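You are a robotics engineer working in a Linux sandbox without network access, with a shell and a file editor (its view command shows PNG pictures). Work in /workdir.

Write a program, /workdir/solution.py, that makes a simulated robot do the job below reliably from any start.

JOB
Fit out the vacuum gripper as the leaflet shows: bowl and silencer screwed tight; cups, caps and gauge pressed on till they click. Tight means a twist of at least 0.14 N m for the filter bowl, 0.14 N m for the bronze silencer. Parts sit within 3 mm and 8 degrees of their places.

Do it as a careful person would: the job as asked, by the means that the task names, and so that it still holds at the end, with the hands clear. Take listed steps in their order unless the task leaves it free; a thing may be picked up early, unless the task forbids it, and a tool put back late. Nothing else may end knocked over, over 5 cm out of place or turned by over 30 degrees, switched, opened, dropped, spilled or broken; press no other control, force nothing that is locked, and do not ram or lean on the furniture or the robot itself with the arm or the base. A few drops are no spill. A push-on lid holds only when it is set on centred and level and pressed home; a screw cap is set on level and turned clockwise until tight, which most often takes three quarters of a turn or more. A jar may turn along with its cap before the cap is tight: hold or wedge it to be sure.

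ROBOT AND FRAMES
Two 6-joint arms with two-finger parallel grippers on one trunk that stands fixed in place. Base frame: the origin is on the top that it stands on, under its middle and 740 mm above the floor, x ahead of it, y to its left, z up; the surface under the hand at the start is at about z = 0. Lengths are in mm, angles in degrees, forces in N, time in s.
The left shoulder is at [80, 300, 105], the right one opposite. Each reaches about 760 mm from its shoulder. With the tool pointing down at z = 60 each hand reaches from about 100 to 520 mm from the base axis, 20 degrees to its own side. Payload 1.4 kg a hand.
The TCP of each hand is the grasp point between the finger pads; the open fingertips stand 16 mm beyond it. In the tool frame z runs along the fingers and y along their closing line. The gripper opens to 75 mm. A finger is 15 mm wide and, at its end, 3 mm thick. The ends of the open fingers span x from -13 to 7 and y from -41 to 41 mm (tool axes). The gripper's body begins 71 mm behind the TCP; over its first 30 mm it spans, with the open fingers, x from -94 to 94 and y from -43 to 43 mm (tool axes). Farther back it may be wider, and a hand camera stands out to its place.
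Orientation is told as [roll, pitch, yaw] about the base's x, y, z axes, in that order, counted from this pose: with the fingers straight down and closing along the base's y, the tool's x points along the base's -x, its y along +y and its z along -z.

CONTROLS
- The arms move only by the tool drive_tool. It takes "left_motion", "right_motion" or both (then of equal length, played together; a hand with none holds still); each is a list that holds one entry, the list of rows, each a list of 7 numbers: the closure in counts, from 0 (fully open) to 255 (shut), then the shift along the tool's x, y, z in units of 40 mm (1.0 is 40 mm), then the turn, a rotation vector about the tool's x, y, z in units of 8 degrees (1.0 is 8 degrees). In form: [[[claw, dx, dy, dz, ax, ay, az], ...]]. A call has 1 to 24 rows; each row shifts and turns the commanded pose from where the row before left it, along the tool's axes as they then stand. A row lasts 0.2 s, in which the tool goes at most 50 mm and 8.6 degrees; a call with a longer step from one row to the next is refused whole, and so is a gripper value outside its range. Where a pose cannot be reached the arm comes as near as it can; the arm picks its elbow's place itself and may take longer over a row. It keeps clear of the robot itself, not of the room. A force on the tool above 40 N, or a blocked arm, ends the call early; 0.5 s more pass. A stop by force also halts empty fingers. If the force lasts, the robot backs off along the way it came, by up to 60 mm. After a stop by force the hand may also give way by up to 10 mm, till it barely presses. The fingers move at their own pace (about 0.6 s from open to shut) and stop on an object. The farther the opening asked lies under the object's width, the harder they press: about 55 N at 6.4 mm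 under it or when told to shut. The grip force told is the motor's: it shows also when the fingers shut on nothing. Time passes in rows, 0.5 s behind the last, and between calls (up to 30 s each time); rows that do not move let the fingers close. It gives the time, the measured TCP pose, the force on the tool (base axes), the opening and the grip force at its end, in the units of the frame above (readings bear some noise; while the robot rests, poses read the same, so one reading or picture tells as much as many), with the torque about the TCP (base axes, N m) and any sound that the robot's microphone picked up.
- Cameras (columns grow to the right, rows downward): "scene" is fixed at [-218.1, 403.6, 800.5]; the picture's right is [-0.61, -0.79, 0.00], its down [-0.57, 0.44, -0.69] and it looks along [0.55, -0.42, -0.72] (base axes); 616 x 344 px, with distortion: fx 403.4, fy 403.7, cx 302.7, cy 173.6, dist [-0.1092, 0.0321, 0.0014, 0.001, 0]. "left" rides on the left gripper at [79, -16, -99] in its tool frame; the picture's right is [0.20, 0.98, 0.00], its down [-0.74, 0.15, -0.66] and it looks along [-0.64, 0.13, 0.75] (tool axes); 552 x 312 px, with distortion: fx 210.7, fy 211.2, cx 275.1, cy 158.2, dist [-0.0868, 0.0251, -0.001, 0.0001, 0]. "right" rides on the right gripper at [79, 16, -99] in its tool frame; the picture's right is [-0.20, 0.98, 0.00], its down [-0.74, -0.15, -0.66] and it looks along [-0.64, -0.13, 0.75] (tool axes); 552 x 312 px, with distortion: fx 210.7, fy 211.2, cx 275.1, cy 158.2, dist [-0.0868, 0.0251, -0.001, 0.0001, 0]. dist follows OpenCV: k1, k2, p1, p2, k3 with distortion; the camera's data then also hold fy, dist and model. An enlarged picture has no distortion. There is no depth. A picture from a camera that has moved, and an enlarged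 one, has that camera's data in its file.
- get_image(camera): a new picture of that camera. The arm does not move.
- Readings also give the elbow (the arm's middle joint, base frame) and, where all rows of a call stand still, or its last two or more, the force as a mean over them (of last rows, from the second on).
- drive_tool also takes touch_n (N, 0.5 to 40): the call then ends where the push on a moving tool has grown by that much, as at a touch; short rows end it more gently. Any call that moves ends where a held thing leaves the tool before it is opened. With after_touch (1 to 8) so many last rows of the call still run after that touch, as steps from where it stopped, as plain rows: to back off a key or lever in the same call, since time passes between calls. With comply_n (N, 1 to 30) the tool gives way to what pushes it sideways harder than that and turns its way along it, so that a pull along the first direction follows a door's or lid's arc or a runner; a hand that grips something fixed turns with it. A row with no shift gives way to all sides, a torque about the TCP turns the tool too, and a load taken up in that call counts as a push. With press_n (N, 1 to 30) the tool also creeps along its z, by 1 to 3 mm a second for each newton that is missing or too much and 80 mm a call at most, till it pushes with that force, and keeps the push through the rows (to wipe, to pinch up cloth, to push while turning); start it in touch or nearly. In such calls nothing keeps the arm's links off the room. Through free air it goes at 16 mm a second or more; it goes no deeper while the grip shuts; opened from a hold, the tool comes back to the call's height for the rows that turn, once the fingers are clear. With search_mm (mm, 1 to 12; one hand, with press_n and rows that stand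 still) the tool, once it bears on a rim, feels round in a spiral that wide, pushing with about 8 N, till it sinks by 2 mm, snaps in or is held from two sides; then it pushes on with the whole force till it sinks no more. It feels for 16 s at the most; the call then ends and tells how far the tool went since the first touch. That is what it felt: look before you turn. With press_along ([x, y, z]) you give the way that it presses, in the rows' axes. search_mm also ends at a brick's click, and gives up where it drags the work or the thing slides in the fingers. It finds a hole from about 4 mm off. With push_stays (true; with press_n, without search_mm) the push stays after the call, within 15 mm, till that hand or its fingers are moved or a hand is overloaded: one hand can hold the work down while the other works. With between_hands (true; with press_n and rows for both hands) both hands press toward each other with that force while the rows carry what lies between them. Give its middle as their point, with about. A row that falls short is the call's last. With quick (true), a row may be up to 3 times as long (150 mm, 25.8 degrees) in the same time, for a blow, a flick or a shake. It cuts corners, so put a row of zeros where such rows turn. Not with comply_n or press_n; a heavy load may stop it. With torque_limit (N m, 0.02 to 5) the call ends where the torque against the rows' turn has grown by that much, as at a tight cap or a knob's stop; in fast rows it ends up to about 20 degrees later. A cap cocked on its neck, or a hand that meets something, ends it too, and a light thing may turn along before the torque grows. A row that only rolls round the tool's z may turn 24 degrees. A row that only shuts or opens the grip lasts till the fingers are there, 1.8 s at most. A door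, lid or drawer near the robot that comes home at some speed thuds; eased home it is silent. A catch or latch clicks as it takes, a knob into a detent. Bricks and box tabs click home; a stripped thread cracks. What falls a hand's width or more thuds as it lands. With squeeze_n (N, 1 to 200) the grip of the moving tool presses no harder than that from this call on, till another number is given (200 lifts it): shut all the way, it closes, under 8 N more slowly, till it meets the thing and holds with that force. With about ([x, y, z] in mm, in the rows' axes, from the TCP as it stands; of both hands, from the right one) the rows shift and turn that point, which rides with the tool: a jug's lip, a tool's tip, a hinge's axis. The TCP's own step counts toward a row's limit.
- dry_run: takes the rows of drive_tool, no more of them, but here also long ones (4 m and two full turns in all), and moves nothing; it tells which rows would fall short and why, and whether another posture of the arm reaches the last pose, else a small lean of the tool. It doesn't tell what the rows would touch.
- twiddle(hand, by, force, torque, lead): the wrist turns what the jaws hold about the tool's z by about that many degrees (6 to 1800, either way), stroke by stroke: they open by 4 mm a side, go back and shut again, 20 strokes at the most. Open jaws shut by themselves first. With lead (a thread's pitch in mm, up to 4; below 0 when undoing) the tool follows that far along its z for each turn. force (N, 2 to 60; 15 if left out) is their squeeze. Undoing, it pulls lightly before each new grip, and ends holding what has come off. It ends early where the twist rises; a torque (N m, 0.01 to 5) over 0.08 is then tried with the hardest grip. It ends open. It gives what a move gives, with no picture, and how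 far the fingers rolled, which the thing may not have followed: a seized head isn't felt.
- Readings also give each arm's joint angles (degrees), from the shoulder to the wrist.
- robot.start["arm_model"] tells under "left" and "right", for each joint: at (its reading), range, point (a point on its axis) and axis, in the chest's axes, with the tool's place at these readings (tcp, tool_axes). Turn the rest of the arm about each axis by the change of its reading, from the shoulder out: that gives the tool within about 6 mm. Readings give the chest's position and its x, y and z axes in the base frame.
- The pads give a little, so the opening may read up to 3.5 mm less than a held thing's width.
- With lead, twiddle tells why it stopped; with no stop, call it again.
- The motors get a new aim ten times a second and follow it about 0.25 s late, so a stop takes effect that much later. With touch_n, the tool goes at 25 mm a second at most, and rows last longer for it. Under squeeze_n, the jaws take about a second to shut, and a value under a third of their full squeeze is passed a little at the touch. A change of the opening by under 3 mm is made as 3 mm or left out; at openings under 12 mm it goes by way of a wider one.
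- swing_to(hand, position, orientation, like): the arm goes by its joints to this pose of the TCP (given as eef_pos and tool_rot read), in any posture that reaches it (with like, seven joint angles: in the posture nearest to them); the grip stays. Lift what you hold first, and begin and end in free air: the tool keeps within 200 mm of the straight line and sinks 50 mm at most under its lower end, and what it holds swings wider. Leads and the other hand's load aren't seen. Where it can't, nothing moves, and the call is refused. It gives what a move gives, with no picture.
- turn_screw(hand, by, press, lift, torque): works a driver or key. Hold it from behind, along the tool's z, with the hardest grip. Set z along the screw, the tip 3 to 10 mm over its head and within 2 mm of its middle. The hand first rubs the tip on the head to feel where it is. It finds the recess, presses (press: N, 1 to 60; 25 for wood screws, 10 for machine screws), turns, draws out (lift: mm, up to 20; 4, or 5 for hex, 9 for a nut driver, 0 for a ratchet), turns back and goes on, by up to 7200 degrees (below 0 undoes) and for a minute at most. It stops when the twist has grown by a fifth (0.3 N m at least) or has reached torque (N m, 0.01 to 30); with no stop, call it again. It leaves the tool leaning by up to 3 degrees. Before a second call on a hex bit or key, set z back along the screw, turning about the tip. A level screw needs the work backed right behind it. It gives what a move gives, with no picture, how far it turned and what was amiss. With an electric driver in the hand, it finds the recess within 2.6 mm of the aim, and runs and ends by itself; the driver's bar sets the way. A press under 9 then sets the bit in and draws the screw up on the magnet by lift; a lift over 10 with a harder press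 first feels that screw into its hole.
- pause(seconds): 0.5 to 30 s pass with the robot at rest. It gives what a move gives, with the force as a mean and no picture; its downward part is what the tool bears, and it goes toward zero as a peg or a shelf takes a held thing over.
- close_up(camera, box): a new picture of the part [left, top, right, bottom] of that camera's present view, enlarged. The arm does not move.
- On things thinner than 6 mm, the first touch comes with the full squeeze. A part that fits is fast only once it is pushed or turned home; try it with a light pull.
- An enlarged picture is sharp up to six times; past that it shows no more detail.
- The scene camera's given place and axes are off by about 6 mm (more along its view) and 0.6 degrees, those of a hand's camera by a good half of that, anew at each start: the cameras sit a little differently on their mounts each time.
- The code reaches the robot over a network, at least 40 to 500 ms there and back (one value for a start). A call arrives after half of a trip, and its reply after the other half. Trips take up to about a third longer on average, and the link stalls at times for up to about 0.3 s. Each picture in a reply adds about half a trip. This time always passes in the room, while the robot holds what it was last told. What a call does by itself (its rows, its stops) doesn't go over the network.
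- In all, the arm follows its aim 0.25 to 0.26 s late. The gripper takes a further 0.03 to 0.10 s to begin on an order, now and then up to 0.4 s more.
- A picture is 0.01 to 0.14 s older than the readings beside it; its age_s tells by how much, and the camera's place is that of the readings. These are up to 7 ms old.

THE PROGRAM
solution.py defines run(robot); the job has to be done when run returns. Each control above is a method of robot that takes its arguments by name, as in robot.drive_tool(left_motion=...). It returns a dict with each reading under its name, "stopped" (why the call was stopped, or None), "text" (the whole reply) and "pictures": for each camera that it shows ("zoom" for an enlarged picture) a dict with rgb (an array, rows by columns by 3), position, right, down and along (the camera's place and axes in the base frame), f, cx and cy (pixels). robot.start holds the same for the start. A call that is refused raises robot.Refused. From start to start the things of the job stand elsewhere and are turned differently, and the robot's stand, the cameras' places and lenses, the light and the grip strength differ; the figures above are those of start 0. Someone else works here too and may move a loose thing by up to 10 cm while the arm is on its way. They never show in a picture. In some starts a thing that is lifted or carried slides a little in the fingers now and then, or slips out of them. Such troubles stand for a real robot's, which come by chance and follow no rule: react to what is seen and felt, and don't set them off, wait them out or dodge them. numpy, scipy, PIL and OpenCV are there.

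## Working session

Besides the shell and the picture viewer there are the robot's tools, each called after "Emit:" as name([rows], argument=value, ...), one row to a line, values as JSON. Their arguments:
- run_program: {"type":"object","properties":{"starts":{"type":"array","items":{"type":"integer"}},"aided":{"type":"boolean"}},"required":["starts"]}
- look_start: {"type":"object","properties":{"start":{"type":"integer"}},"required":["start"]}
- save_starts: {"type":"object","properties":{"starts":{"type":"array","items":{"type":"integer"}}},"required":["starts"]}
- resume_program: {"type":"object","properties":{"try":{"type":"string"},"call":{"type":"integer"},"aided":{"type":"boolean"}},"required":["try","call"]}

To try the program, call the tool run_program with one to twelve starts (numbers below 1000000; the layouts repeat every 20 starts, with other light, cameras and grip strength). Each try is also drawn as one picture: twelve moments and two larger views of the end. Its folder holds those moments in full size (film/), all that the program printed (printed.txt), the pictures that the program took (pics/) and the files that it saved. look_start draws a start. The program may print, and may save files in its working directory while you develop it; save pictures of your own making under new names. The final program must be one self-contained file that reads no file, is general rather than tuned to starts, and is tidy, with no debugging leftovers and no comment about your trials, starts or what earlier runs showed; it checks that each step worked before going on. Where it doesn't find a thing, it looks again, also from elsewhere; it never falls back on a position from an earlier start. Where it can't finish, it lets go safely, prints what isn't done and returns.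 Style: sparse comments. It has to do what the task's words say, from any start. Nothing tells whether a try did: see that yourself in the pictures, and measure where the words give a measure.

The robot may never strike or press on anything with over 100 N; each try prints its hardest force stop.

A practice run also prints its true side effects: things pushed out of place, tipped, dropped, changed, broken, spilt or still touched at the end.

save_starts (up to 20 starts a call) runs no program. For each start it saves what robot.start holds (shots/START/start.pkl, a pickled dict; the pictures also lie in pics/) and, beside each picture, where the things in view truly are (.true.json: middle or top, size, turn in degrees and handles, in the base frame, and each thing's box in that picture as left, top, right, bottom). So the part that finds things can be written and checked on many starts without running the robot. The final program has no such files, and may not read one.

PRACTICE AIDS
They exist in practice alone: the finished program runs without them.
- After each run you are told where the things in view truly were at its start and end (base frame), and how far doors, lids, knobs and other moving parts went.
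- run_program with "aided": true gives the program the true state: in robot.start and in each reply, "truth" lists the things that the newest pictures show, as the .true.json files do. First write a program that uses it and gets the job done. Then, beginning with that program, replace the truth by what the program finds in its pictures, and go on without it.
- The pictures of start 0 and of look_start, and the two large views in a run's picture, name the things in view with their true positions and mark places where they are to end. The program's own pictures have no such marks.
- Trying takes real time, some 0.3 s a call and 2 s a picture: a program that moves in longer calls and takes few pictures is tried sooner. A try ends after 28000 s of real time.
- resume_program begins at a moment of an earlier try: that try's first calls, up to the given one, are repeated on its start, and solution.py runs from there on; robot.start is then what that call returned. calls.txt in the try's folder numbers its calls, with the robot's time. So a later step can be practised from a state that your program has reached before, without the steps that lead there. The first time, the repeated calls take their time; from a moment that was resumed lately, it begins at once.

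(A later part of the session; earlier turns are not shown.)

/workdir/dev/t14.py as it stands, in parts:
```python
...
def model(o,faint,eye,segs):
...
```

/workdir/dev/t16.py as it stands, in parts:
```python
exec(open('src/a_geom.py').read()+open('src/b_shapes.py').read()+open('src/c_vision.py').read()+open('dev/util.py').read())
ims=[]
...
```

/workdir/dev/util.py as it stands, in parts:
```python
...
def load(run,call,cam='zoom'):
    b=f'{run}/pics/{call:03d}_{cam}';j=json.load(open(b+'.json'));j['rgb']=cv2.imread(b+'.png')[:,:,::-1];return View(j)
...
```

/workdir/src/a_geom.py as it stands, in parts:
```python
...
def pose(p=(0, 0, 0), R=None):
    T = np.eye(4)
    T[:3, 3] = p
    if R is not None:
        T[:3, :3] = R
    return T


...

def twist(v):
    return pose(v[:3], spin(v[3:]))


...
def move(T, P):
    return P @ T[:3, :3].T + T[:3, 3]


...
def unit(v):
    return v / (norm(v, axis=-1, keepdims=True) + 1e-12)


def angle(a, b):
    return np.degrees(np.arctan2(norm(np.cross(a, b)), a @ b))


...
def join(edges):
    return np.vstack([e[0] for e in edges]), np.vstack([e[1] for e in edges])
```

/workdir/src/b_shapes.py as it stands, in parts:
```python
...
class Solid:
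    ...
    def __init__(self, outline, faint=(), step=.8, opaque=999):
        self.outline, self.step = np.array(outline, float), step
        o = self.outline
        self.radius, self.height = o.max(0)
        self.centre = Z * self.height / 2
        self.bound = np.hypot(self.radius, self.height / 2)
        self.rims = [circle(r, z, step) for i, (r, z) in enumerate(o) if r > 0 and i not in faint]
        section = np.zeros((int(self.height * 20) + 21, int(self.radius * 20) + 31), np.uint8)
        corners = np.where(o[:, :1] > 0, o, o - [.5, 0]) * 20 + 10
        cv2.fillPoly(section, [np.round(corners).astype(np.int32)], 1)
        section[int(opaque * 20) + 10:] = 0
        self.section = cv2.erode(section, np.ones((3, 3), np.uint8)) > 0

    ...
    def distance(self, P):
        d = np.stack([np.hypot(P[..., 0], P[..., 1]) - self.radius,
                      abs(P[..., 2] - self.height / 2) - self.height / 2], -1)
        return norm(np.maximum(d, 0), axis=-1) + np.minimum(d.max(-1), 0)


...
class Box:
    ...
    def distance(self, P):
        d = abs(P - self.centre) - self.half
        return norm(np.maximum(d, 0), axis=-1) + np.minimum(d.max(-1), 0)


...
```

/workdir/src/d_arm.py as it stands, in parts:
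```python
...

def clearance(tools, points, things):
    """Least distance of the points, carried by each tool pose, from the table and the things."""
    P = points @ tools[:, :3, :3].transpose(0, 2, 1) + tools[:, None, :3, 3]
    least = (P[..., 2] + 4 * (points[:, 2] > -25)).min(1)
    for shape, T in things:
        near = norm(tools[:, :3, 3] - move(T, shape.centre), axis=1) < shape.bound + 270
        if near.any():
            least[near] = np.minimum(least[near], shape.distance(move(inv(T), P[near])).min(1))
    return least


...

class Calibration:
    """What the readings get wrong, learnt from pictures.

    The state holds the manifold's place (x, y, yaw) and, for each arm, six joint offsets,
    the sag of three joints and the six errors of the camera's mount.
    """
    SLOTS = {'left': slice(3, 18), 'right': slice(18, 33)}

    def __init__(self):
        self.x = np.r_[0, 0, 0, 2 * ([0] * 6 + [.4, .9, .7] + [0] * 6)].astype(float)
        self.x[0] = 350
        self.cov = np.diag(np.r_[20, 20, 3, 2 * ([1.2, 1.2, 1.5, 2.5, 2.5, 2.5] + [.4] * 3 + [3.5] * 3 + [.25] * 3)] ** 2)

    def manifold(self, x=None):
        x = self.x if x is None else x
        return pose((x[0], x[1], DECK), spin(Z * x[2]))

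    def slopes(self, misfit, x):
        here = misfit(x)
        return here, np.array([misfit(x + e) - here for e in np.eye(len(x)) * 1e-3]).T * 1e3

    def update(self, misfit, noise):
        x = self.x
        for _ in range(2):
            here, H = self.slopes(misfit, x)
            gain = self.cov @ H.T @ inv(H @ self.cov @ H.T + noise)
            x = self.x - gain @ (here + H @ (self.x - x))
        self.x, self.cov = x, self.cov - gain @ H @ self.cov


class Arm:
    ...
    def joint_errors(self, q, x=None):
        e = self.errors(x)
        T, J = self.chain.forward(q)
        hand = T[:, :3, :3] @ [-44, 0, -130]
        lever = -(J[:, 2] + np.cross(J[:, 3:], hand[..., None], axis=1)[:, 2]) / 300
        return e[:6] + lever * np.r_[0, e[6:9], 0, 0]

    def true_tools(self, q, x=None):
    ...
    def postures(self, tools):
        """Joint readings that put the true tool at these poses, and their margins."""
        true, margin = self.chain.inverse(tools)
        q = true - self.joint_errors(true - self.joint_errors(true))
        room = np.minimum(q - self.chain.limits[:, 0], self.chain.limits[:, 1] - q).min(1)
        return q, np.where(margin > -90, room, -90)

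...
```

```bash
cd /workdir && cat dev/head.py dev/base.py dev/util.py dev/t21.py dev/cmp.py dev/m.py dev/x11.py; ls runs
```

```text
import pickle, time, traceback, os, glob
np.set_printoptions(suppress=True,linewidth=200,precision=1)
class Spy:
    def __init__(s,r): s.r=r; s.start=r.start; s.Refused=r.Refused; s.log=[]; s.n=0; s.truth=r.start.get('truth'); s.t=0
    def __getattr__(s,name):
        f=getattr(s.r,name)
        def call(**k):
            r=f(**k); s.n+=1; s.t=r.get('time_s',s.t)
            if r.get('truth'): s.truth=r['truth']
            s.log.append((name,k,{a:b for a,b in r.items() if a not in('pictures','truth')}))
            x=[l for l in r['text'].split('\n') if l and not l.startswith(('left_','right_','chest','time_s','left joints','right joints','the right tool went','the left tool went','truth')) and name not in('close_up','dry_run')]
            if x: print(f'      [{s.n}] {name}:',' | '.join(x)[:520])
            return r
        return call
def note(self,what,view,fit):
    n=self.robot.n
    fits=[] if fit is None else [f[3] for f in fit] if isinstance(fit,list) else [fit]
    text=' '.join(f'{f[1].name[:9] if f[1] else "stand"} {f[4]:.2f}+{f[3].share:.2f}' for f in fit) if isinstance(fit,list) else f'{fit.share:.2f} {fit.count}' if fit else ''
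    if isinstance(fit,Fit) and (VERBOSE or fit.share<.55): print(f'      [{n}] {what} {text}',fit.freedom@fit.x)
    im=(255*(view.rgb[:,:,::-1]/255)**.7).astype(np.uint8);im[view.masked>0]//=2;im=cv2.resize(im,None,fx=1.5,fy=1.5,interpolation=cv2.INTER_CUBIC)
    for f in fits:
        u,_,_=view.trace(f.M,*f.outline())
        for x,y in u[view.shows(u)]: cv2.circle(im,(int((x+.5)*12-4),int((y+.5)*12-4)),5,(255,0,255),-1,cv2.LINE_AA,3)
    cv2.putText(im,f'{n} {what} {text}',(3,18),0,.65,(0,255,255),2);cv2.imwrite(f'n{n:04d}_{what}.jpg',im)
    if KEEP: pickle.dump(dict(rgb=view.rgb.astype(np.uint8),f=view.f,middle=view.middle,T=view.T,masked=np.packbits(view.masked),
       fit=isinstance(fit,Fit) and dict(M=fit.M,start=fit.start,freedom=fit.freedom,share=fit.share,count=fit.count),width=[a.width for a in self.arms]),open(f'v{n:04d}_{what}.pkl','wb'))
KEEP=True
Bench.note=note
VERBOSE=True
NAMES={'blanking cap':CAP,'filter element':ELEMENT,'filter bowl':BOWL,'ejector cartridge':CARTRIDGE,'bronze silencer':SILENCER,'vacuum gauge':GAUGE,'spacer sleeve':SLEEVE,'suction cup':CUP}
def save(b,tag):
    P=lambda p:(KINDS.index(p.kind),p.T)
    pickle.dump(dict(n=b.robot.n,x=b.calibration.x,cov=b.calibration.cov,loose=[P(p) for p in b.loose],fitted=[P(p) for p in b.fitted],leaflet=b.leaflet,stand=b.stand,
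      arms=[(a.opening,a.held and P(a.held),a.hold,a.reply_now(),a.nominal_mount,a.command) for a in b.arms],start={k:v for k,v in b.robot.start.items() if k!='truth'}),open(f'state_{tag}.pkl','wb'))
    print('saved',tag,'at call',b.robot.n,'t',b.robot.t)
Arm.reply_now=lambda a:{k:v for k,v in a.reply.items() if k not in('pictures','truth')}
def restore(robot,path):
    d=pickle.load(open('/workdir/runs/'+path,'rb'));robot.start=d['start'];robot.n=d['n'];b=Bench(robot);b.calibration.x,b.calibration.cov=d['x'],d['cov']
    P=lambda p:Part(KINDS[p[0]],p[1])
    b.loose=[P(p) for p in d['loose']];b.fitted=[P(p) for p in d['fitted']];b.leaflet,b.stand=d.get('leaflet'),d.get('stand')
    for a,(o,h,H,r,m,*c) in zip(b.arms,d['arms']): a.opening,a.held,a.hold=o,h and P(h),H;a.take(r);a.command=a.read if len(c)==0 else c[0]
    return b
def run(robot):
    robot=Spy(robot)
    try: main(robot)
    except Exception: traceback.print_exc(file=__import__('sys').stdout)
    pickle.dump(robot.log,open('log.pkl','wb'))
def state(arm,site,tag=''):
    now=inv(site)@arm.tool()@arm.hold;print('   ',tag,'foot',now[:3,3],'lean',np.degrees(now[:2,2]),'F',arm.force,'tq',np.array(arm.reply[arm.side+'_torque'])*100,'lag',arm.lag(),'w',arm.width,'t',arm.reply['time_s'])
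    return now
import glob
exec(''.join(open(f).read() for f in sorted(glob.glob('src/[a-z]_*.py')))+open('dev/util.py').read())
def truth(s):
    return json.load(open(f'shots/{s%20}/pics/000_scene.true.json'))['things']
def tiles(s):
    return pickle.load(open(f'runs/018_start{s}/tiles.pkl','rb'))
S=[20,22,23,26,30,32,33,36,37,38]
import pickle, json, glob, os, time, sys
np.set_printoptions(suppress=True,linewidth=200,precision=2)
def show(view,fits=(),k=2,crop=None,pts=None,gamma=.8):
    im=(255*(view.rgb[:,:,::-1]/255)**gamma).astype(np.uint8)
    im=cv2.resize(im,None,fx=k,fy=k,interpolation=cv2.INTER_CUBIC)
    U=[]
    for f in fits:
        u,n,_=view.trace(f.M,*f.outline());U.append(u[view.shows(u)])
    if pts is not None: U.append(pts)
    for j,u in enumerate(U):
        for x,y in u:
            if abs(x)<5000 and abs(y)<5000: cv2.circle(im,(int((x+.5)*k*8-4),int((y+.5)*k*8-4)),7,[(0,255,0),(255,0,255),(0,255,255)][j%3],-1,cv2.LINE_AA,3)
    if crop is not None:
        x,y,w,h=crop;im=cv2.getRectSubPix(im,(w,h),(float(x*k),float(y*k)))
    return im
def mosaic(ims,n,name='pics/a.png',scale=1):
    h=max(i.shape[0] for i in ims);w=max(i.shape[1] for i in ims)
    ims=[np.pad(i,((0,h-i.shape[0]),(0,w-i.shape[1]),(0,0))) for i in ims]
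    ims+= [ims[0]*0]*(-len(ims)%n)
    m=np.vstack([np.hstack(ims[i:i+n]) for i in range(0,len(ims),n)])
    if scale!=1: m=cv2.resize(m,None,fx=scale,fy=scale,interpolation=cv2.INTER_AREA)
    cv2.imwrite(name,m)
def label(im,t):
    im=np.ascontiguousarray(im);cv2.putText(im,t,(3,14),0,.45,(0,0,0),3);cv2.putText(im,t,(3,14),0,.45,(255,255,255),1);return im
def load(run,call,cam='zoom'):
    b=f'{run}/pics/{call:03d}_{cam}';j=json.load(open(b+'.json'));j['rgb']=cv2.imread(b+'.png')[:,:,::-1];return View(j)
def zooms(run):
    return sorted(int(os.path.basename(f).split('_')[0]) for f in glob.glob(run+'/pics/*_zoom.png'))
def vload(f):
    d=pickle.load(open(f,'rb'));T=d['T'];v=View(dict(rgb=d['rgb'],f=d['f'],cx=d['middle'][0],cy=d['middle'][1],position=T[:3,3],right=T[:3,0],down=T[:3,1],along=T[:3,2]))
    v.masked=np.unpackbits(d['masked'])[:v.masked.size].reshape(v.masked.shape);v.d=d;return v
def tintpic(v):
    m=tint_maps(v);im=np.zeros(v.rgb.shape,np.uint8);im[m['table']]=(120,60,0)
    im[m['plain']]=(110,110,110);im[m['dark']&~m['light']]=(0,0,0);im[m['dark']&m['light']]=(60,60,60);im[m['white']]=(255,255,255);im[m['white']&m['glass']]=(200,200,200)
    im[m['red']]=(0,0,255);im[m['green']]=(0,200,0);im[m['warm']]=(0,200,255);return im
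exec(open('dev/base.py').read())
class R: pass
NAMES={'blanking cap':CAP,'filter element':ELEMENT,'filter bowl':BOWL,'ejector cartridge':CARTRIDGE,'bronze silencer':SILENCER,'vacuum gauge':GAUGE,'spacer sleeve':SLEEVE,'suction cup':CUP}
def bench(path):
    d=pickle.load(open(path,'rb'));r=R();r.start=d['start'];b=Bench(r);b.calibration.x,b.calibration.cov=d['x'],d['cov']
    b.loose=[Part(KINDS[k],T) for k,T in d['loose']];b.fitted=[Part(KINDS[k],T) for k,T in d['fitted']];b.leaflet,b.stand=d['leaflet'],d['stand'];return b
if __name__=='__main__':
  for s in (43,59):
    b=bench(f'runs/019_start{s}/state_seen.pkl')
    for p in sorted(b.loose,key=lambda p:KINDS.index(p.kind)):
        if p.kind in(SLEEVE,CUP) and s==59: continue
        place=np.array(p.kind.places[0]);t=time.time();c,arm,tool=b.plan(p,place);t=time.time()-t
        if arm is None: print(p.kind.name,'none');continue
        hold=inv(tool)@p.T;c2,stop=b.onward(arm,p,place,hold,{})
        print(f'{p.kind.name:15s} tilt {angle(p.T[:3,2],Z):.0f} cost {c:.1f} {arm.side} pick tilt {angle(tool[:3,2],-Z):.0f} lean {angle(hold[:3,2],-Z):.0f} cpu {t:.1f}',stop is not None and (stop[:3,3].round(),round(angle(stop[:3,2],Z))))
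exec(open('dev/base.py').read())
NAMES={'blanking cap':CAP,'filter element':ELEMENT,'filter bowl':BOWL,'ejector cartridge':CARTRIDGE,'bronze silencer':SILENCER,'vacuum gauge':GAUGE,'spacer sleeve':SLEEVE,'suction cup':CUP}
for f in sys.argv[1:]:
    d=pickle.load(open(f,'rb'));s=int(f.split('start')[1].split('/')[0]);tr=truth(s);out=[]
    for k,T in d['loose']:
        k=KINDS[k];c=move(T,k.shape.centre);t=min([t for t in tr if NAMES.get(t['name']) is k],key=lambda t:norm(c-t['centre']))
        tilt=angle(T[:3,2],Z);e=np.round(c-t['centre']).astype(int)
        out.append(f"{k.name[-6:]} {e[0]},{e[1]}"+(f" tilt {tilt:.0f} dyaw {(np.degrees(np.arctan2(T[1,2],T[0,2]))-t['yaw']+180)%360-180:.0f}" if tilt>5 or t['tilt'] else ''))
    t=[t for t in tr if 'stand' in t['name']][0]
    print(s,' | '.join(out),'| stand',d['stand'] is not None and (np.round(d['stand'][:2,3]-t['centre'][:2]),round((spin_of(d['stand'][:3,:3])[2]-t['yaw']+90)%180-90)))
import sys,glob,cv2,numpy as np
exec(open('/workdir/dev/util.py').read())
run=glob.glob(f'/workdir/runs/{sys.argv[1]}*')[0];n=int(sys.argv[2]);sc=float(sys.argv[3]);fs=[]
for a in sys.argv[4:]:
    fs+=sorted(glob.glob(f'{run}/n{int(a):04d}_*.jpg') or glob.glob(f'{run}/pics/{int(a):03d}_*.png')) if a.isdigit() else sorted(glob.glob(f'{run}/{a}'))
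mosaic([cv2.resize(cv2.imread(f),(828,472)) for f in fs],n,'/workdir/pics/a.png',sc)
def main(robot):
    global VERBOSE;VERBOSE=False
    t=time.process_time();b=Bench(robot);b.calibration.x[:2]=350,0
    b.find_manifold();print('found',b.calibration.x[:3],robot.n)
    for a in b.arms: b.learn_arm(a)
    print('cal',b.calibration.x[:3],robot.n);b.find_leaflet();save(b,'cal')
    b.survey(np.ones(len(TABLE)));print('missing',[k and k.name for k in b.missing()],'cpu',round(time.process_time()-t));save(b,'seen')
002_start1
003_start1
004_start1
005_start1
006_start1
007_start1
007_start21
008_start21
009_start21
010_start21
011_start21
012_start21
013_start21
014_start21
015_start21
016_start21
017_start21
018_start20
018_start22
018_start23
018_start26
018_start30
018_start32
018_start33
018_start36
018_start37
018_start38
019_start43
019_start58
019_start59
```

View /workdir/start0/pics/000_scene.png

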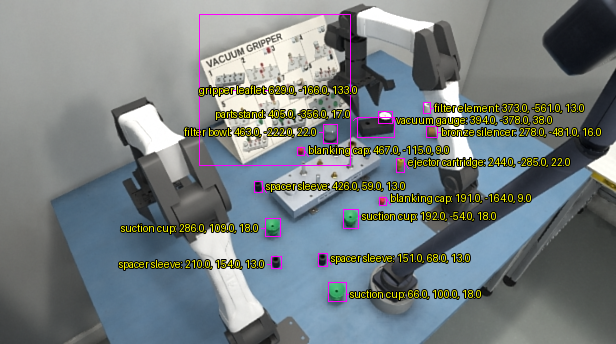

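```bash
cd /workdir && python3 - <<'E'
import json
for s in (0,3):
    t=json.load(open(f'shots/{s}/pics/000_scene.true.json'))
    print(t.keys())
    for x in t['things']: print({k:v for k,v in x.items() if k!='box'})
E
cat dev/t20.py; ls pics
```

```text
dict_keys(['time_s', 'things'])
{'name': 'spacer sleeve', 'centre': [210.0, 154.0, 13.0], 'size': [19.0, 19.0, 25.0], 'yaw': 25.0, 'tilt': 0, 'foot_top_z': [0.0, 25.0]}
{'name': 'spacer sleeve', 'centre': [151.0, 68.0, 13.0], 'size': [19.0, 19.0, 25.0], 'yaw': -26.0, 'tilt': 0, 'foot_top_z': [0.0, 25.0]}
{'name': 'spacer sleeve', 'centre': [426.0, 59.0, 13.0], 'size': [19.0, 19.0, 25.0], 'yaw': 173.0, 'tilt': 0, 'foot_top_z': [0.0, 25.0]}
{'name': 'filter element', 'centre': [373.0, -561.0, 13.0], 'size': [24.0, 24.0, 26.0], 'yaw': -111.0, 'tilt': 0, 'foot_top_z': [0.0, 26.0]}
{'name': 'ejector cartridge', 'centre': [244.0, -285.0, 22.0], 'size': [17.0, 17.0, 43.0], 'yaw': -33.0, 'tilt': 0, 'foot_top_z': [0.0, 43.0]}
{'name': 'suction cup', 'centre': [286.0, 109.0, 18.0], 'size': [35.0, 35.0, 36.0], 'yaw': 49.0, 'tilt': 0, 'foot_top_z': [0.0, 36.0]}
{'name': 'suction cup', 'centre': [66.0, 100.0, 18.0], 'size': [35.0, 35.0, 36.0], 'yaw': 69.0, 'tilt': 0, 'foot_top_z': [0.0, 36.0]}
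{'name': 'suction cup', 'centre': [192.0, -54.0, 18.0], 'size': [35.0, 35.0, 36.0], 'yaw': -58.0, 'tilt': 0, 'foot_top_z': [0.0, 36.0]}
{'name': 'suction cup', 'centre': [519.0, 172.0, 18.0], 'size': [35.0, 35.0, 36.0], 'yaw': 158.0, 'tilt': 0, 'foot_top_z': [0.0, 36.0]}
{'name': 'blanking cap', 'centre': [467.0, -115.0, 9.0], 'size': [16.0, 16.0, 18.0], 'yaw': 136.0, 'tilt': 0, 'foot_top_z': [0.0, 18.0]}
{'name': 'blanking cap', 'centre': [191.0, -164.0, 9.0], 'size': [16.0, 16.0, 18.0], 'yaw': 65.0, 'tilt': 0, 'foot_top_z': [0.0, 18.0]}
{'name': 'filter bowl', 'centre': [463.0, -222.0, 22.0], 'size': [41.0, 41.0, 44.0], 'yaw': -84.0, 'tilt': 0, 'foot_top_z': [0.0, 44.0]}
{'name': 'bronze silencer', 'centre': [278.0, -481.0, 16.0], 'size': [32.0, 32.0, 45.0], 'yaw': 42.0, 'tilt': 90, 'foot_top_z': [0.0, 32.0]}
{'name': 'vacuum gauge', 'centre': [394.0, -378.0, 38.0], 'size': [40.0, 40.0, 34.0], 'yaw': -116.0, 'tilt': 0, 'foot_top_z': [21.0, 55.0]}
{'name': 'parts stand', 'centre': [405.0, -356.0, 17.0], 'size': [100.0, 44.0, 34.0], 'yaw': -116.0, 'tilt': 0, 'foot_top_z': [0.0, 34.0]}
{'name': 'gripper leaflet', 'centre': [629.0, -166.0, 133.0], 'size': [420.0, 193.0, 265.0], 'yaw': -89.0, 'tilt': 0, 'foot_top_z': [0.0, 265.0]}
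dict_keys(['time_s', 'things'])
{'name': 'spacer sleeve', 'centre': [533.0, 53.0, 13.0], 'size': [19.0, 19.0, 25.0], 'yaw': -88.0, 'tilt': 0, 'foot_top_z': [0.0, 25.0]}
{'name': 'spacer sleeve', 'centre': [284.0, 236.0, 13.0], 'size': [19.0, 19.0, 25.0], 'yaw': 179.0, 'tilt': 0, 'foot_top_z': [0.0, 25.0]}
{'name': 'spacer sleeve', 'centre': [270.0, 382.0, 13.0], 'size': [19.0, 19.0, 25.0], 'yaw': -146.0, 'tilt': 0, 'foot_top_z': [0.0, 25.0]}
{'name': 'spacer sleeve', 'centre': [483.0, 287.0, 13.0], 'size': [19.0, 19.0, 25.0], 'yaw': -85.0, 'tilt': 0, 'foot_top_z': [0.0, 25.0]}
{'name': 'filter element', 'centre': [219.0, -268.0, 13.0], 'size': [24.0, 24.0, 26.0], 'yaw': -62.0, 'tilt': 0, 'foot_top_z': [0.0, 26.0]}
{'name': 'ejector cartridge', 'centre': [533.0, -308.0, 22.0], 'size': [17.0, 17.0, 43.0], 'yaw': 87.0, 'tilt': 0, 'foot_top_z': [0.0, 43.0]}
{'name': 'suction cup', 'centre': [428.0, 291.0, 18.0], 'size': [35.0, 35.0, 36.0], 'yaw': -59.0, 'tilt': 0, 'foot_top_z': [0.0, 36.0]}
{'name': 'suction cup', 'centre': [304.0, 33.0, 18.0], 'size': [35.0, 35.0, 36.0], 'yaw': 110.0, 'tilt': 0, 'foot_top_z': [0.0, 36.0]}
{'name': 'suction cup', 'centre': [465.0, 4.0, 18.0], 'size': [35.0, 35.0, 36.0], 'yaw': 60.0, 'tilt': 0, 'foot_top_z': [0.0, 36.0]}
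{'name': 'suction cup', 'centre': [501.0, 170.0, 18.0], 'size': [35.0, 35.0, 36.0], 'yaw': 128.0, 'tilt': 0, 'foot_top_z': [0.0, 36.0]}
{'name': 'blanking cap', 'centre': [526.0, -96.0, 9.0], 'size': [16.0, 16.0, 18.0], 'yaw': 8.0, 'tilt': 0, 'foot_top_z': [0.0, 18.0]}
{'name': 'blanking cap', 'centre': [402.0, -341.0, 9.0], 'size': [16.0, 16.0, 18.0], 'yaw': -92.0, 'tilt': 0, 'foot_top_z': [0.0, 18.0]}
{'name': 'filter bowl', 'centre': [298.0, -112.0, 22.0], 'size': [41.0, 41.0, 44.0], 'yaw': -47.0, 'tilt': 0, 'foot_top_z': [0.0, 44.0]}
{'name': 'bronze silencer', 'centre': [380.0, -217.0, 16.0], 'size': [32.0, 32.0, 45.0], 'yaw': 97.0, 'tilt': 90, 'foot_top_z': [0.0, 32.0]}
{'name': 'vacuum gauge', 'centre': [443.0, -261.0, 38.0], 'size': [40.0, 40.0, 34.0], 'yaw': -102.0, 'tilt': 0, 'foot_top_z': [21.0, 55.0]}
{'name': 'parts stand', 'centre': [448.0, -237.0, 17.0], 'size': [100.0, 44.0, 34.0], 'yaw': -102.0, 'tilt': 0, 'foot_top_z': [0.0, 34.0]}
exec(open('dev/base.py').read())
L=pickle.load(open('runs/015_start21/log.pkl','rb'));N={k['n']:k for n,k,r in L if n=='note'}
R=np.arange(10,24,.1);Zs=np.arange(-3,50,.1);tot=0;ims=[]
for n,c in ((398,446),(401,450),(404,454),(407,457)):
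    v=load('runs/015_start21',c);M=N[n]['M']@pose((*FILTER,5.7));soft=cv2.GaussianBlur(v.tone,(0,0),1.)
    H=np.zeros((len(Zs),len(R)));t=np.linspace(0,2*np.pi,120,endpoint=False);D=np.c_[-np.sin(t),np.cos(t),0*t]
    for i,z in enumerate(Zs):
        P=(R[:,None,None]*np.c_[np.cos(t),np.sin(t),0*t]+Z*z).reshape(-1,3);u,nn,_=v.trace(M,P,np.tile(D,(len(R),1)))
        g=norm(sample(soft,(u+nn).reshape(len(R),-1,2))-sample(soft,(u-nn).reshape(len(R),-1,2)),axis=-1);H[i]=(g/(g+.025)).mean(1)
    tot=tot+H;ims.append(H)
ims.append(tot/4)
from scipy.ndimage import maximum_filter
H=ims[-1];pk=np.argwhere(H==maximum_filter(H,9));print([(round(R[j],1),round(Zs[i],1),round(H[i,j],2)) for i,j in sorted(pk,key=lambda p:-H[tuple(p)])[:12]])
mosaic([cv2.resize(cv2.applyColorMap(np.clip((h[::-1]-.15)*500,0,255).astype(np.uint8),cv2.COLORMAP_TURBO),None,fx=1.5,fy=1.2) for h in ims],5)
a.png
all0.png
all1.png
b.png
leaf.png
parts.png
```

```bash
cd /workdir && python3 - <<'E'
import pickle,numpy as np
for s in (0,5):
    d=pickle.load(open(f'shots/{s}/start.pkl','rb'))
    for side in ('left','right'):
        m=d['arm_model'][side]
        for k,v in m.items(): print(side,k,v)
    print(d['chest position'],d['chest axes'])
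E
```

```text
left at [0.39, 25.11, 0.0, 77.24, 78.67, 89.79, 0.45]
left range [[-148.0, 173.0], [-88.0, 118.0], [0.0, 0.0], [2.0, 175.0], [-88.0, 88.0], [2.0, 178.0], [-118.0, 118.0]]
left point [[60.0, 300.0, -40.9], [80.0, 299.8, 0.0], [80.0, 299.8, 0.0], [192.0, 299.1, 239.1], [444.2, 297.4, 245.3], [482.3, 297.2, 170.6], [442.2, 297.3, 136.0]]
left axis [[0.0, 0.0, -1.0], [0.0067, 1.0, 0.0], [0.0, 0.0, 0.0], [0.0067, 1.0, 0.0], [0.0067, 1.0, 0.0], [0.9998, -0.0067, -0.0178], [0.0178, 0.0036, 0.9998]]
left slides [False, False, False, False, False, False, False]
left tcp [395.9, 296.8, 5.9]
left tool_axes [[-0.9998, -0.0011, 0.0178], [-0.0011, 1.0, -0.0035], [-0.0178, -0.0036, -0.9998]]
right at [0.39, 25.61, 0.0, 73.69, 81.65, 89.76, 0.47]
right range [[-148.0, 173.0], [-88.0, 118.0], [0.0, 0.0], [2.0, 175.0], [-88.0, 88.0], [2.0, 178.0], [-118.0, 118.0]]
right point [[60.0, -300.0, -40.9], [80.0, -299.8, 0.0], [80.0, -299.8, 0.0], [194.1, -299.1, 238.1], [445.6, -297.4, 257.7], [483.9, -297.1, 183.0], [443.8, -297.3, 148.4]]
right axis [[0.0, 0.0, 1.0], [-0.0068, 1.0, 0.0], [0.0, 0.0, 0.0], [-0.0068, 1.0, 0.0], [-0.0068, 1.0, 0.0], [-0.9998, -0.0068, 0.0168], [-0.0168, 0.0041, -0.9999]]
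right slides [False, False, False, False, False, False, False]
right tcp [397.6, -296.7, 18.2]
right tool_axes [[-0.9999, 0.0014, 0.0168], [0.0015, 1.0, 0.004], [-0.0168, 0.0041, -0.9999]]
[0.0, -0.0, 105.0] [[1.0, 0.0, 0.0], [0.0, 1.0, 0.0], [0.0, 0.0, 1.0]]
left at [0.4, 25.01, 0.0, 75.67, 80.92, 89.79, 0.46]
left range [[-148.0, 173.0], [-88.0, 118.0], [0.0, 0.0], [2.0, 175.0], [-88.0, 88.0], [2.0, 178.0], [-118.0, 118.0]]
left point [[60.0, 300.0, -40.9], [80.0, 299.8, 0.0], [80.0, 299.8, 0.0], [191.6, 299.1, 239.3], [443.5, 297.3, 252.8], [480.9, 297.0, 177.7], [440.4, 297.2, 143.5]]
left axis [[0.0, 0.0, -1.0], [0.007, 1.0, 0.0], [0.0, 0.0, 0.0], [0.007, 1.0, 0.0], [0.007, 1.0, 0.0], [0.9996, -0.007, -0.028], [0.0281, 0.0034, 0.9996]]
left slides [False, False, False, False, False, False, False]
left tcp [392.8, 296.7, 13.8]
left tool_axes [[-0.9996, -0.0009, 0.0281], [-0.001, 1.0, -0.0034], [-0.0281, -0.0034, -0.9996]]
right at [0.39, 25.88, 0.0, 73.69, 81.8, 89.78, 0.44]
right range [[-148.0, 173.0], [-88.0, 118.0], [0.0, 0.0], [2.0, 175.0], [-88.0, 88.0], [2.0, 178.0], [-118.0, 118.0]]
right point [[60.0, -300.0, -40.9], [80.0, -299.8, 0.0], [80.0, -299.8, 0.0], [195.2, -299.1, 237.6], [446.8, -297.3, 256.0], [484.5, -297.1, 181.1], [444.2, -297.3, 146.7]]
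right axis [[0.0, 0.0, 1.0], [-0.0068, 1.0, 0.0], [0.0, 0.0, 0.0], [-0.0068, 1.0, 0.0], [-0.0068, 1.0, 0.0], [-0.9997, -0.0068, 0.0239], [-0.0239, 0.0036, -0.9997]]
right slides [False, False, False, False, False, False, False]
right tcp [397.1, -296.7, 16.8]
right tool_axes [[-0.9997, 0.0009, 0.0239], [0.001, 1.0, 0.0036], [-0.0239, 0.0036, -0.9997]]
[-0.1, 0.1, 105.0] [[1.0, 0.0, 0.0], [0.0, 1.0, 0.0], [0.0, 0.0, 1.0]]
```

View /workdir/pics/leaf.png

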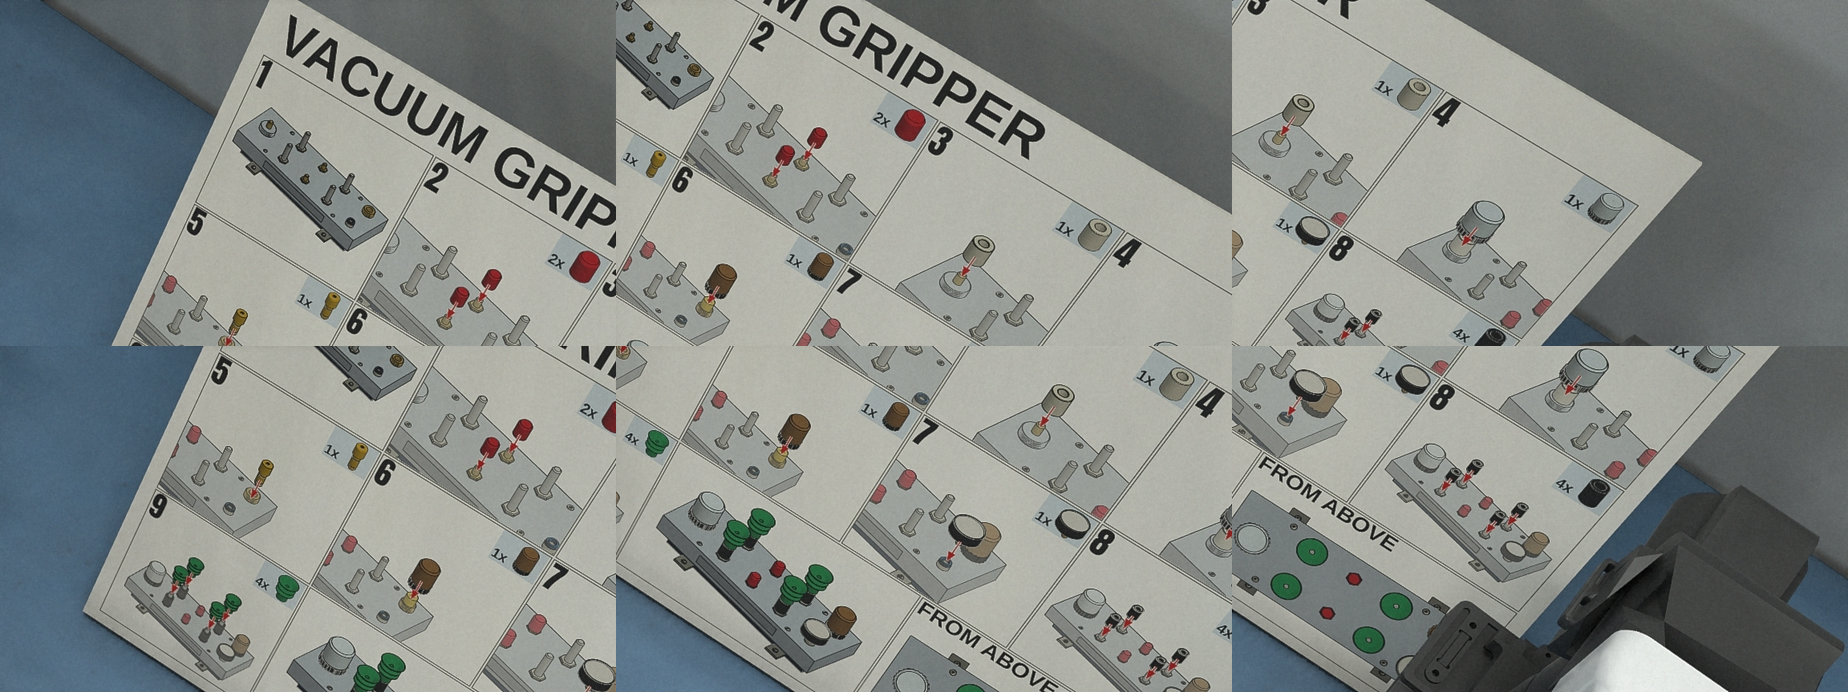

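```bash
cd /workdir && cp -r src /tmp/src_old && python3 - <<'E'
import re
s=open('src/d_arm.py').read()
a=s.index('def clearance(');b=s.index('class Calibration')
s=s[:a]+'''def clearance(tools, points, things, most=45):
    """Least distance of the points, carried by each tool pose, from the table and the things."""
    P = (points @ tools[:, :3, :3].transpose(0, 2, 1) + tools[:, None, :3, 3]).reshape(-1, 3)
    least = np.minimum(P[:, 2] + np.tile(4 * (points[:, 2] > -25), len(tools)), most)
    order = np.argsort(P[:, 2])
    x, y, z = P[order].T.copy()
    for shape, T in things:
        middle, half = move(T, shape.centre), abs(T[:3, :3]) @ shape.half + most
        n = np.searchsorted(z, middle[2] + half[2])
        near = order[:n][(abs(x[:n] - middle[0]) < half[0]) & (abs(y[:n] - middle[1]) < half[1])]
        if len(near):
            least[near] = np.minimum(least[near], shape.distance((P[near] - T[:3, 3]) @ T[:3, :3]))
    return least.reshape(len(tools), len(points)).min(1)


class Chain:
    """Kinematics of one arm, for many postures at once. Points in the arm's upright plane are complex numbers."""

    def __init__(self, model, chest):
        used = [0, 1, 3, 4, 5, 6]
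        self.limits = np.array(model['range'])[used]
        points, axes = np.array(model['point'])[used] + chest, unit(np.array(model['axis'])[used])
        tool = pose(np.array(model['tcp']) + chest, Rot.from_matrix(np.array(model['tool_axes']).T).as_matrix())
        wrist = points[5] + axes[5] * ((points[4] - points[5]) @ axes[5])
        self.base, self.wrist = points[0] * [1, 1, 0], move(inv(tool), wrist)
        outward = unit((wrist - self.base) * [1, 1, 0]) + 1j * Z
        joints = (np.array([*points[1:4], wrist]) - self.base) @ outward
        self.shoulder, (self.upper, self.fore) = joints[0], abs(np.diff(joints[:3]))
        self.hand = (joints[3] - joints[2]) / unit_phase(1j * (tool[:3, 2] @ outward))
        self.signs = np.sign([axes[0, 2], 1, 1, 1, axes[4] @ outward.real, -axes[5] @ tool[:3, 2]])
        self.zero = np.array(model['at'])[used] - self.signs * self.angles(tool[None])[0][0]

    def angles(self, T):
        wrist = T[:, :3, 3] + T[:, :3, :3] @ self.wrist - self.base
        heading = np.arctan2(wrist[:, 1], wrist[:, 0])
        R = rolled(2, -heading) @ T[:, :3, :3] * [-1, 1, -1]
        pitch, yaw, roll = np.arctan2(R[:, 0, 2], R[:, 2, 2]), -np.arcsin(R[:, 1, 2].clip(-1, 1)), np.arctan2(R[:, 1, 0], R[:, 1, 1])
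        span = norm(wrist[:, :2], axis=1) + 1j * wrist[:, 2] - self.hand * np.exp(-1j * pitch) - self.shoulder
        cos = (abs(span) ** 2 - self.upper ** 2 - self.fore ** 2) / (2 * self.upper * self.fore)
        bend = np.arccos(cos.clip(-1, 1))
        rise = -np.angle(span / (self.upper + self.fore * np.exp(-1j * bend)))
        return np.degrees(np.c_[heading, rise, bend, pitch - rise - bend, yaw, roll]), abs(cos) < .995

    def forward(self, q):
        """Tool poses, and how far the hand stands out from each of the three joints that bear it."""
        a = np.radians(self.signs * (np.atleast_2d(q) - self.zero))
        pitches = np.cumsum(a[:, 1:4], 1)
        links = [self.upper, self.fore, self.hand] * np.exp(-1j * pitches)
        wrist = self.shoulder + links.sum(1)
        R = rolled(1, pitches[:, 2]) @ rolled(0, a[:, 4]) @ rolled(2, a[:, 5]) * [-1, 1, -1]
        T = np.tile(np.eye(4), (len(a), 1, 1))
        T[:, :3, :3] = rolled(2, a[:, 0]) @ R
        T[:, :3, 3] = self.base + np.c_[wrist.real * np.cos(a[:, 0]), wrist.real * np.sin(a[:, 0]), wrist.imag] - T[:, :3, :3] @ self.wrist
        return T, np.cumsum(links.real[:, ::-1], 1)[:, ::-1] + 35 * R[:, 0, 2:]

    def inverse(self, T):
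        """Postures for the tool poses, and which of them are within the arm's length."""
        angles, within = self.angles(np.reshape(T, (-1, 4, 4)))
        return self.zero + self.signs * angles, within


'''+s[b:]
s=s.replace('''        T, J = self.chain.forward(q)
        hand = T[:, :3, :3] @ [-44, 0, -130]
        lever = -(J[:, 2] + np.cross(J[:, 3:], hand[..., None], axis=1)[:, 2]) / 300
        return e[:6] + lever * np.r_[0, e[6:9], 0, 0]
''','''        return e[:6] + np.pad(self.chain.forward(q)[1] / 300 * e[6:9], ((0, 0), (1, 2)))
''')
s=s.replace('''        true, margin = self.chain.inverse(tools)
''','''        true, within = self.chain.inverse(tools)
''').replace("np.where(margin > -90, room, -90)","np.where(within, room, -90)")
s=s.replace("/ unit_phase(1j * (tool[:3, 2] @ outward))","* np.exp(-1j * np.angle(1j * (tool[:3, 2] @ outward)))")
open('src/d_arm.py','w').write(s)
s=open('src/a_geom.py').read()
s=s.replace('''def twist(v):''','''def rolled(axis, radians):
    """Rotations about one of the three axes."""
    R, (i, j) = np.tile(np.eye(3), (len(radians), 1, 1)), ((axis + 1) % 3, (axis + 2) % 3)
    R[:, i, i] = R[:, j, j] = np.cos(radians)
    R[:, j, i], R[:, i, j] = np.sin(radians), -np.sin(radians)
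    return R


def twist(v):''')
open('src/a_geom.py','w').write(s)
s=open('src/b_shapes.py').read()
s=s.replace('''        self.centre = Z * self.height / 2
''','''        self.centre, self.half = Z * self.height / 2, np.array([self.radius, self.radius, self.height / 2])
''')
open('src/b_shapes.py','w').write(s)
E
cat > /tmp/t.py <<'E'
exec(open('dev/base.py').read())
old={};exec(''.join(open(f).read() for f in sorted(glob.glob('/tmp/src_old/[a-d]_*.py'))),old)
d=pickle.load(open('shots/5/start.pkl','rb'));rng=np.random.default_rng(0)
for side in('left','right'):
    c=Chain(d['arm_model'][side],np.array(d['chest position']));o=old['Chain'](d['arm_model'][side],np.array(d['chest position']))
    q=rng.uniform([-60,-10,50,0,40,-110],[60,70,110,85,140,110],(1000,6))
    T,l=c.forward(q);T0,J=o.forward(q);print(abs(T-T0)[:,:3,3].max(),abs(T-T0)[:,:3,:3].max(),c.wrist,c.zero,c.signs,c.hand)
    hand = T0[:, :3, :3] @ [-44, 0, -130];lever = -(J[:, 2] + np.cross(J[:, 3:], hand[..., None], axis=1)[:, 2]);print(abs(lever[:,1:4]-l).max())
    t=time.time();q2,w=c.inverse(T);print(time.time()-t,np.percentile(abs(q2-q).max(1),[50,99,100]),w.mean())
E
python3 /tmp/t.py; python3 dev/t21.py
```

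```text
0.03862488824080401 8.012149799226619e-05 [ -43.94    0.01 -166.31] [-0.   90.01 13.74 76.24 90.    0.01] [-1.  1.  1.  1.  1.  1.] (-0.029459388207942805-74.02048871729008j)
1.3134925716334465
0.001428365707397461 [0. 0. 0.] 1.0
0.05534876651233844 0.00018218204739456345 [ -43.98   -0.09 -166.34] [ 0.01 90.01 13.74 76.25 90.    0.01] [ 1.  1.  1.  1. -1. -1.] (0.010294586490688928-73.97875945695323j)
1.3411079605193663
0.0012667179107666016 [0. 0. 0.] 1.0
cap             tilt 0 cost 19.2 right pick tilt 21 lean 21 cpu 0.9 False
cap             tilt 180 cost 87.7 right pick tilt 42 lean 138 cpu 3.8 (array([140.,  60.,   0.]), 0)
filter element  tilt 0 cost 27.0 right pick tilt 0 lean 0 cpu 1.2 (array([140., -20.,   0.]), 0)
filter bowl     tilt 0 cost 17.5 left pick tilt 0 lean 0 cpu 4.2 False
cartridge       tilt 0 cost 27.2 right pick tilt 0 lean 0 cpu 1.7 False
silencer        tilt 90 cost 85.5 right pick tilt 0 lean 90 cpu 3.3 (array([ 320., -322.,   16.]), 90)
gauge           tilt 0 cost 13.5 right pick tilt 7 lean 7 cpu 0.4 False
sleeve          tilt 0 cost 17.1 left pick tilt 21 lean 21 cpu 0.3 False
sleeve          tilt 0 cost 11.0 left pick tilt 7 lean 7 cpu 0.5 False
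sleeve          tilt 0 cost 11.0 left pick tilt 7 lean 7 cpu 0.5 False
sleeve          tilt 0 cost 11.3 left pick tilt 7 lean 7 cpu 0.5 False
cup             tilt 0 cost 20.2 left pick tilt 14 lean 14 cpu 1.0 False
cup             tilt 0 cost 10.1 left pick tilt 7 lean 7 cpu 0.5 False
cup             tilt 0 cost 9.5 left pick tilt 7 lean 7 cpu 0.7 False
cup             tilt 0 cost 18.3 left pick tilt 0 lean 0 cpu 0.9 False
cap             tilt 180 cost 85.9 right pick tilt 24 lean 156 cpu 5.0 (array([180., -80.,   0.]), 0)
cap             tilt 180 cost 88.8 left pick tilt 24 lean 156 cpu 5.3 (array([ 200., -100.,    0.]), 0)
filter element  tilt 0 cost 16.7 right pick tilt 21 lean 21 cpu 1.2 False
filter bowl     tilt 0 cost 29.6 right pick tilt 14 lean 14 cpu 1.0 (array([180.,  20.,   0.]), 0)
cartridge       tilt 0 cost 20.4 right pick tilt 0 lean 0 cpu 2.2 False
silencer        tilt 90 cost 65.9 right pick tilt 26 lean 66 cpu 2.9 (array([ 356., -401.,    3.]), 10)
```

```bash
cd /workdir && python3 -m cProfile -s cumtime dev/t21.py | sed -n '22,60p' | cut -c1-150
```

```text
         9446506 function calls (9428549 primitive calls) in 53.328 seconds

   Ordered by: cumulative time

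   ncalls  tottime  percall  cumtime  percall filename:lineno(function)
    379/1    0.092    0.000   53.331   53.331 {built-in method builtins.exec}
        1    0.003    0.003   53.331   53.331 t21.py:1(<module>)
       21    0.033    0.002   45.146    2.150 <string>:1254(plan)
      213    0.042    0.000   34.422    0.162 <string>:1242(onward)
     2505    0.546    0.000   27.464    0.011 <string>:1174(rate)
       26    0.393    0.015   24.945    0.959 <string>:1220(stops)
     2838   10.106    0.004   19.128    0.007 <string>:619(clearance)
      760    0.093    0.000   13.808    0.018 <string>:1188(grasps)
      473    0.082    0.000    7.985    0.017 <string>:1195(mountings)
     2838    0.152    0.000    7.472    0.003 <string>:750(postures)
     2152    2.648    0.001    7.075    0.003 <string>:254(hidden)
     1631    1.291    0.001    6.440    0.004 <string>:921(turned)
     5676    0.213    0.000    5.415    0.001 <string>:737(joint_errors)
     5676    1.345    0.000    3.987    0.001 <string>:662(forward)
       56    0.011    0.000    3.621    0.065 __init__.py:1(<module>)
    27696    0.742    0.000    3.425    0.000 <string>:222(resting)
    18319    1.211    0.000    3.378    0.000 <string>:125(distance)
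    69641    1.548    0.000    3.192    0.000 _linalg.py:557(inv)
   239878    2.907    0.000    2.907    0.000 <string>:43(move)
   285402    2.879    0.000    2.879    0.000 {method 'reduce' of 'numpy.ufunc' objects}
   231776    0.461    0.000    2.728    0.000 fromnumeric.py:51(_wrapfunc)
    99844    2.704    0.000    2.704    0.000 <string>:19(spin)
   189016    0.948    0.000    2.636    0.000 <string>:11(pose)
       52    0.175    0.003    2.562    0.049 <string>:1205(spots)
   220252    1.458    0.000    2.001    0.000 _twodim_base_impl.py:176(eye)
    96403    0.954    0.000    1.976    0.000 _linalg.py:2623(norm)
     2842    0.073    0.000    1.859    0.001 <string>:674(inverse)
    25550    0.687    0.000    1.820    0.000 <string>:27(rolled)
   388021    1.813    0.000    1.813    0.000 {built-in method builtins.abs}
     2846    0.697    0.000    1.750    0.001 <string>:651(angles)
     1405    0.649    0.000    1.488    0.001 <string>:605(hand_points)
        1    0.000    0.000    1.428    1.428 <string>:1(<module>)
   181850    0.246    0.000    1.289    0.000 {method 'sum' of 'numpy.ndarray' objects}
     2890    0.013    0.000    1.263    0.000 fromnumeric.py:1129(argsort)
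```

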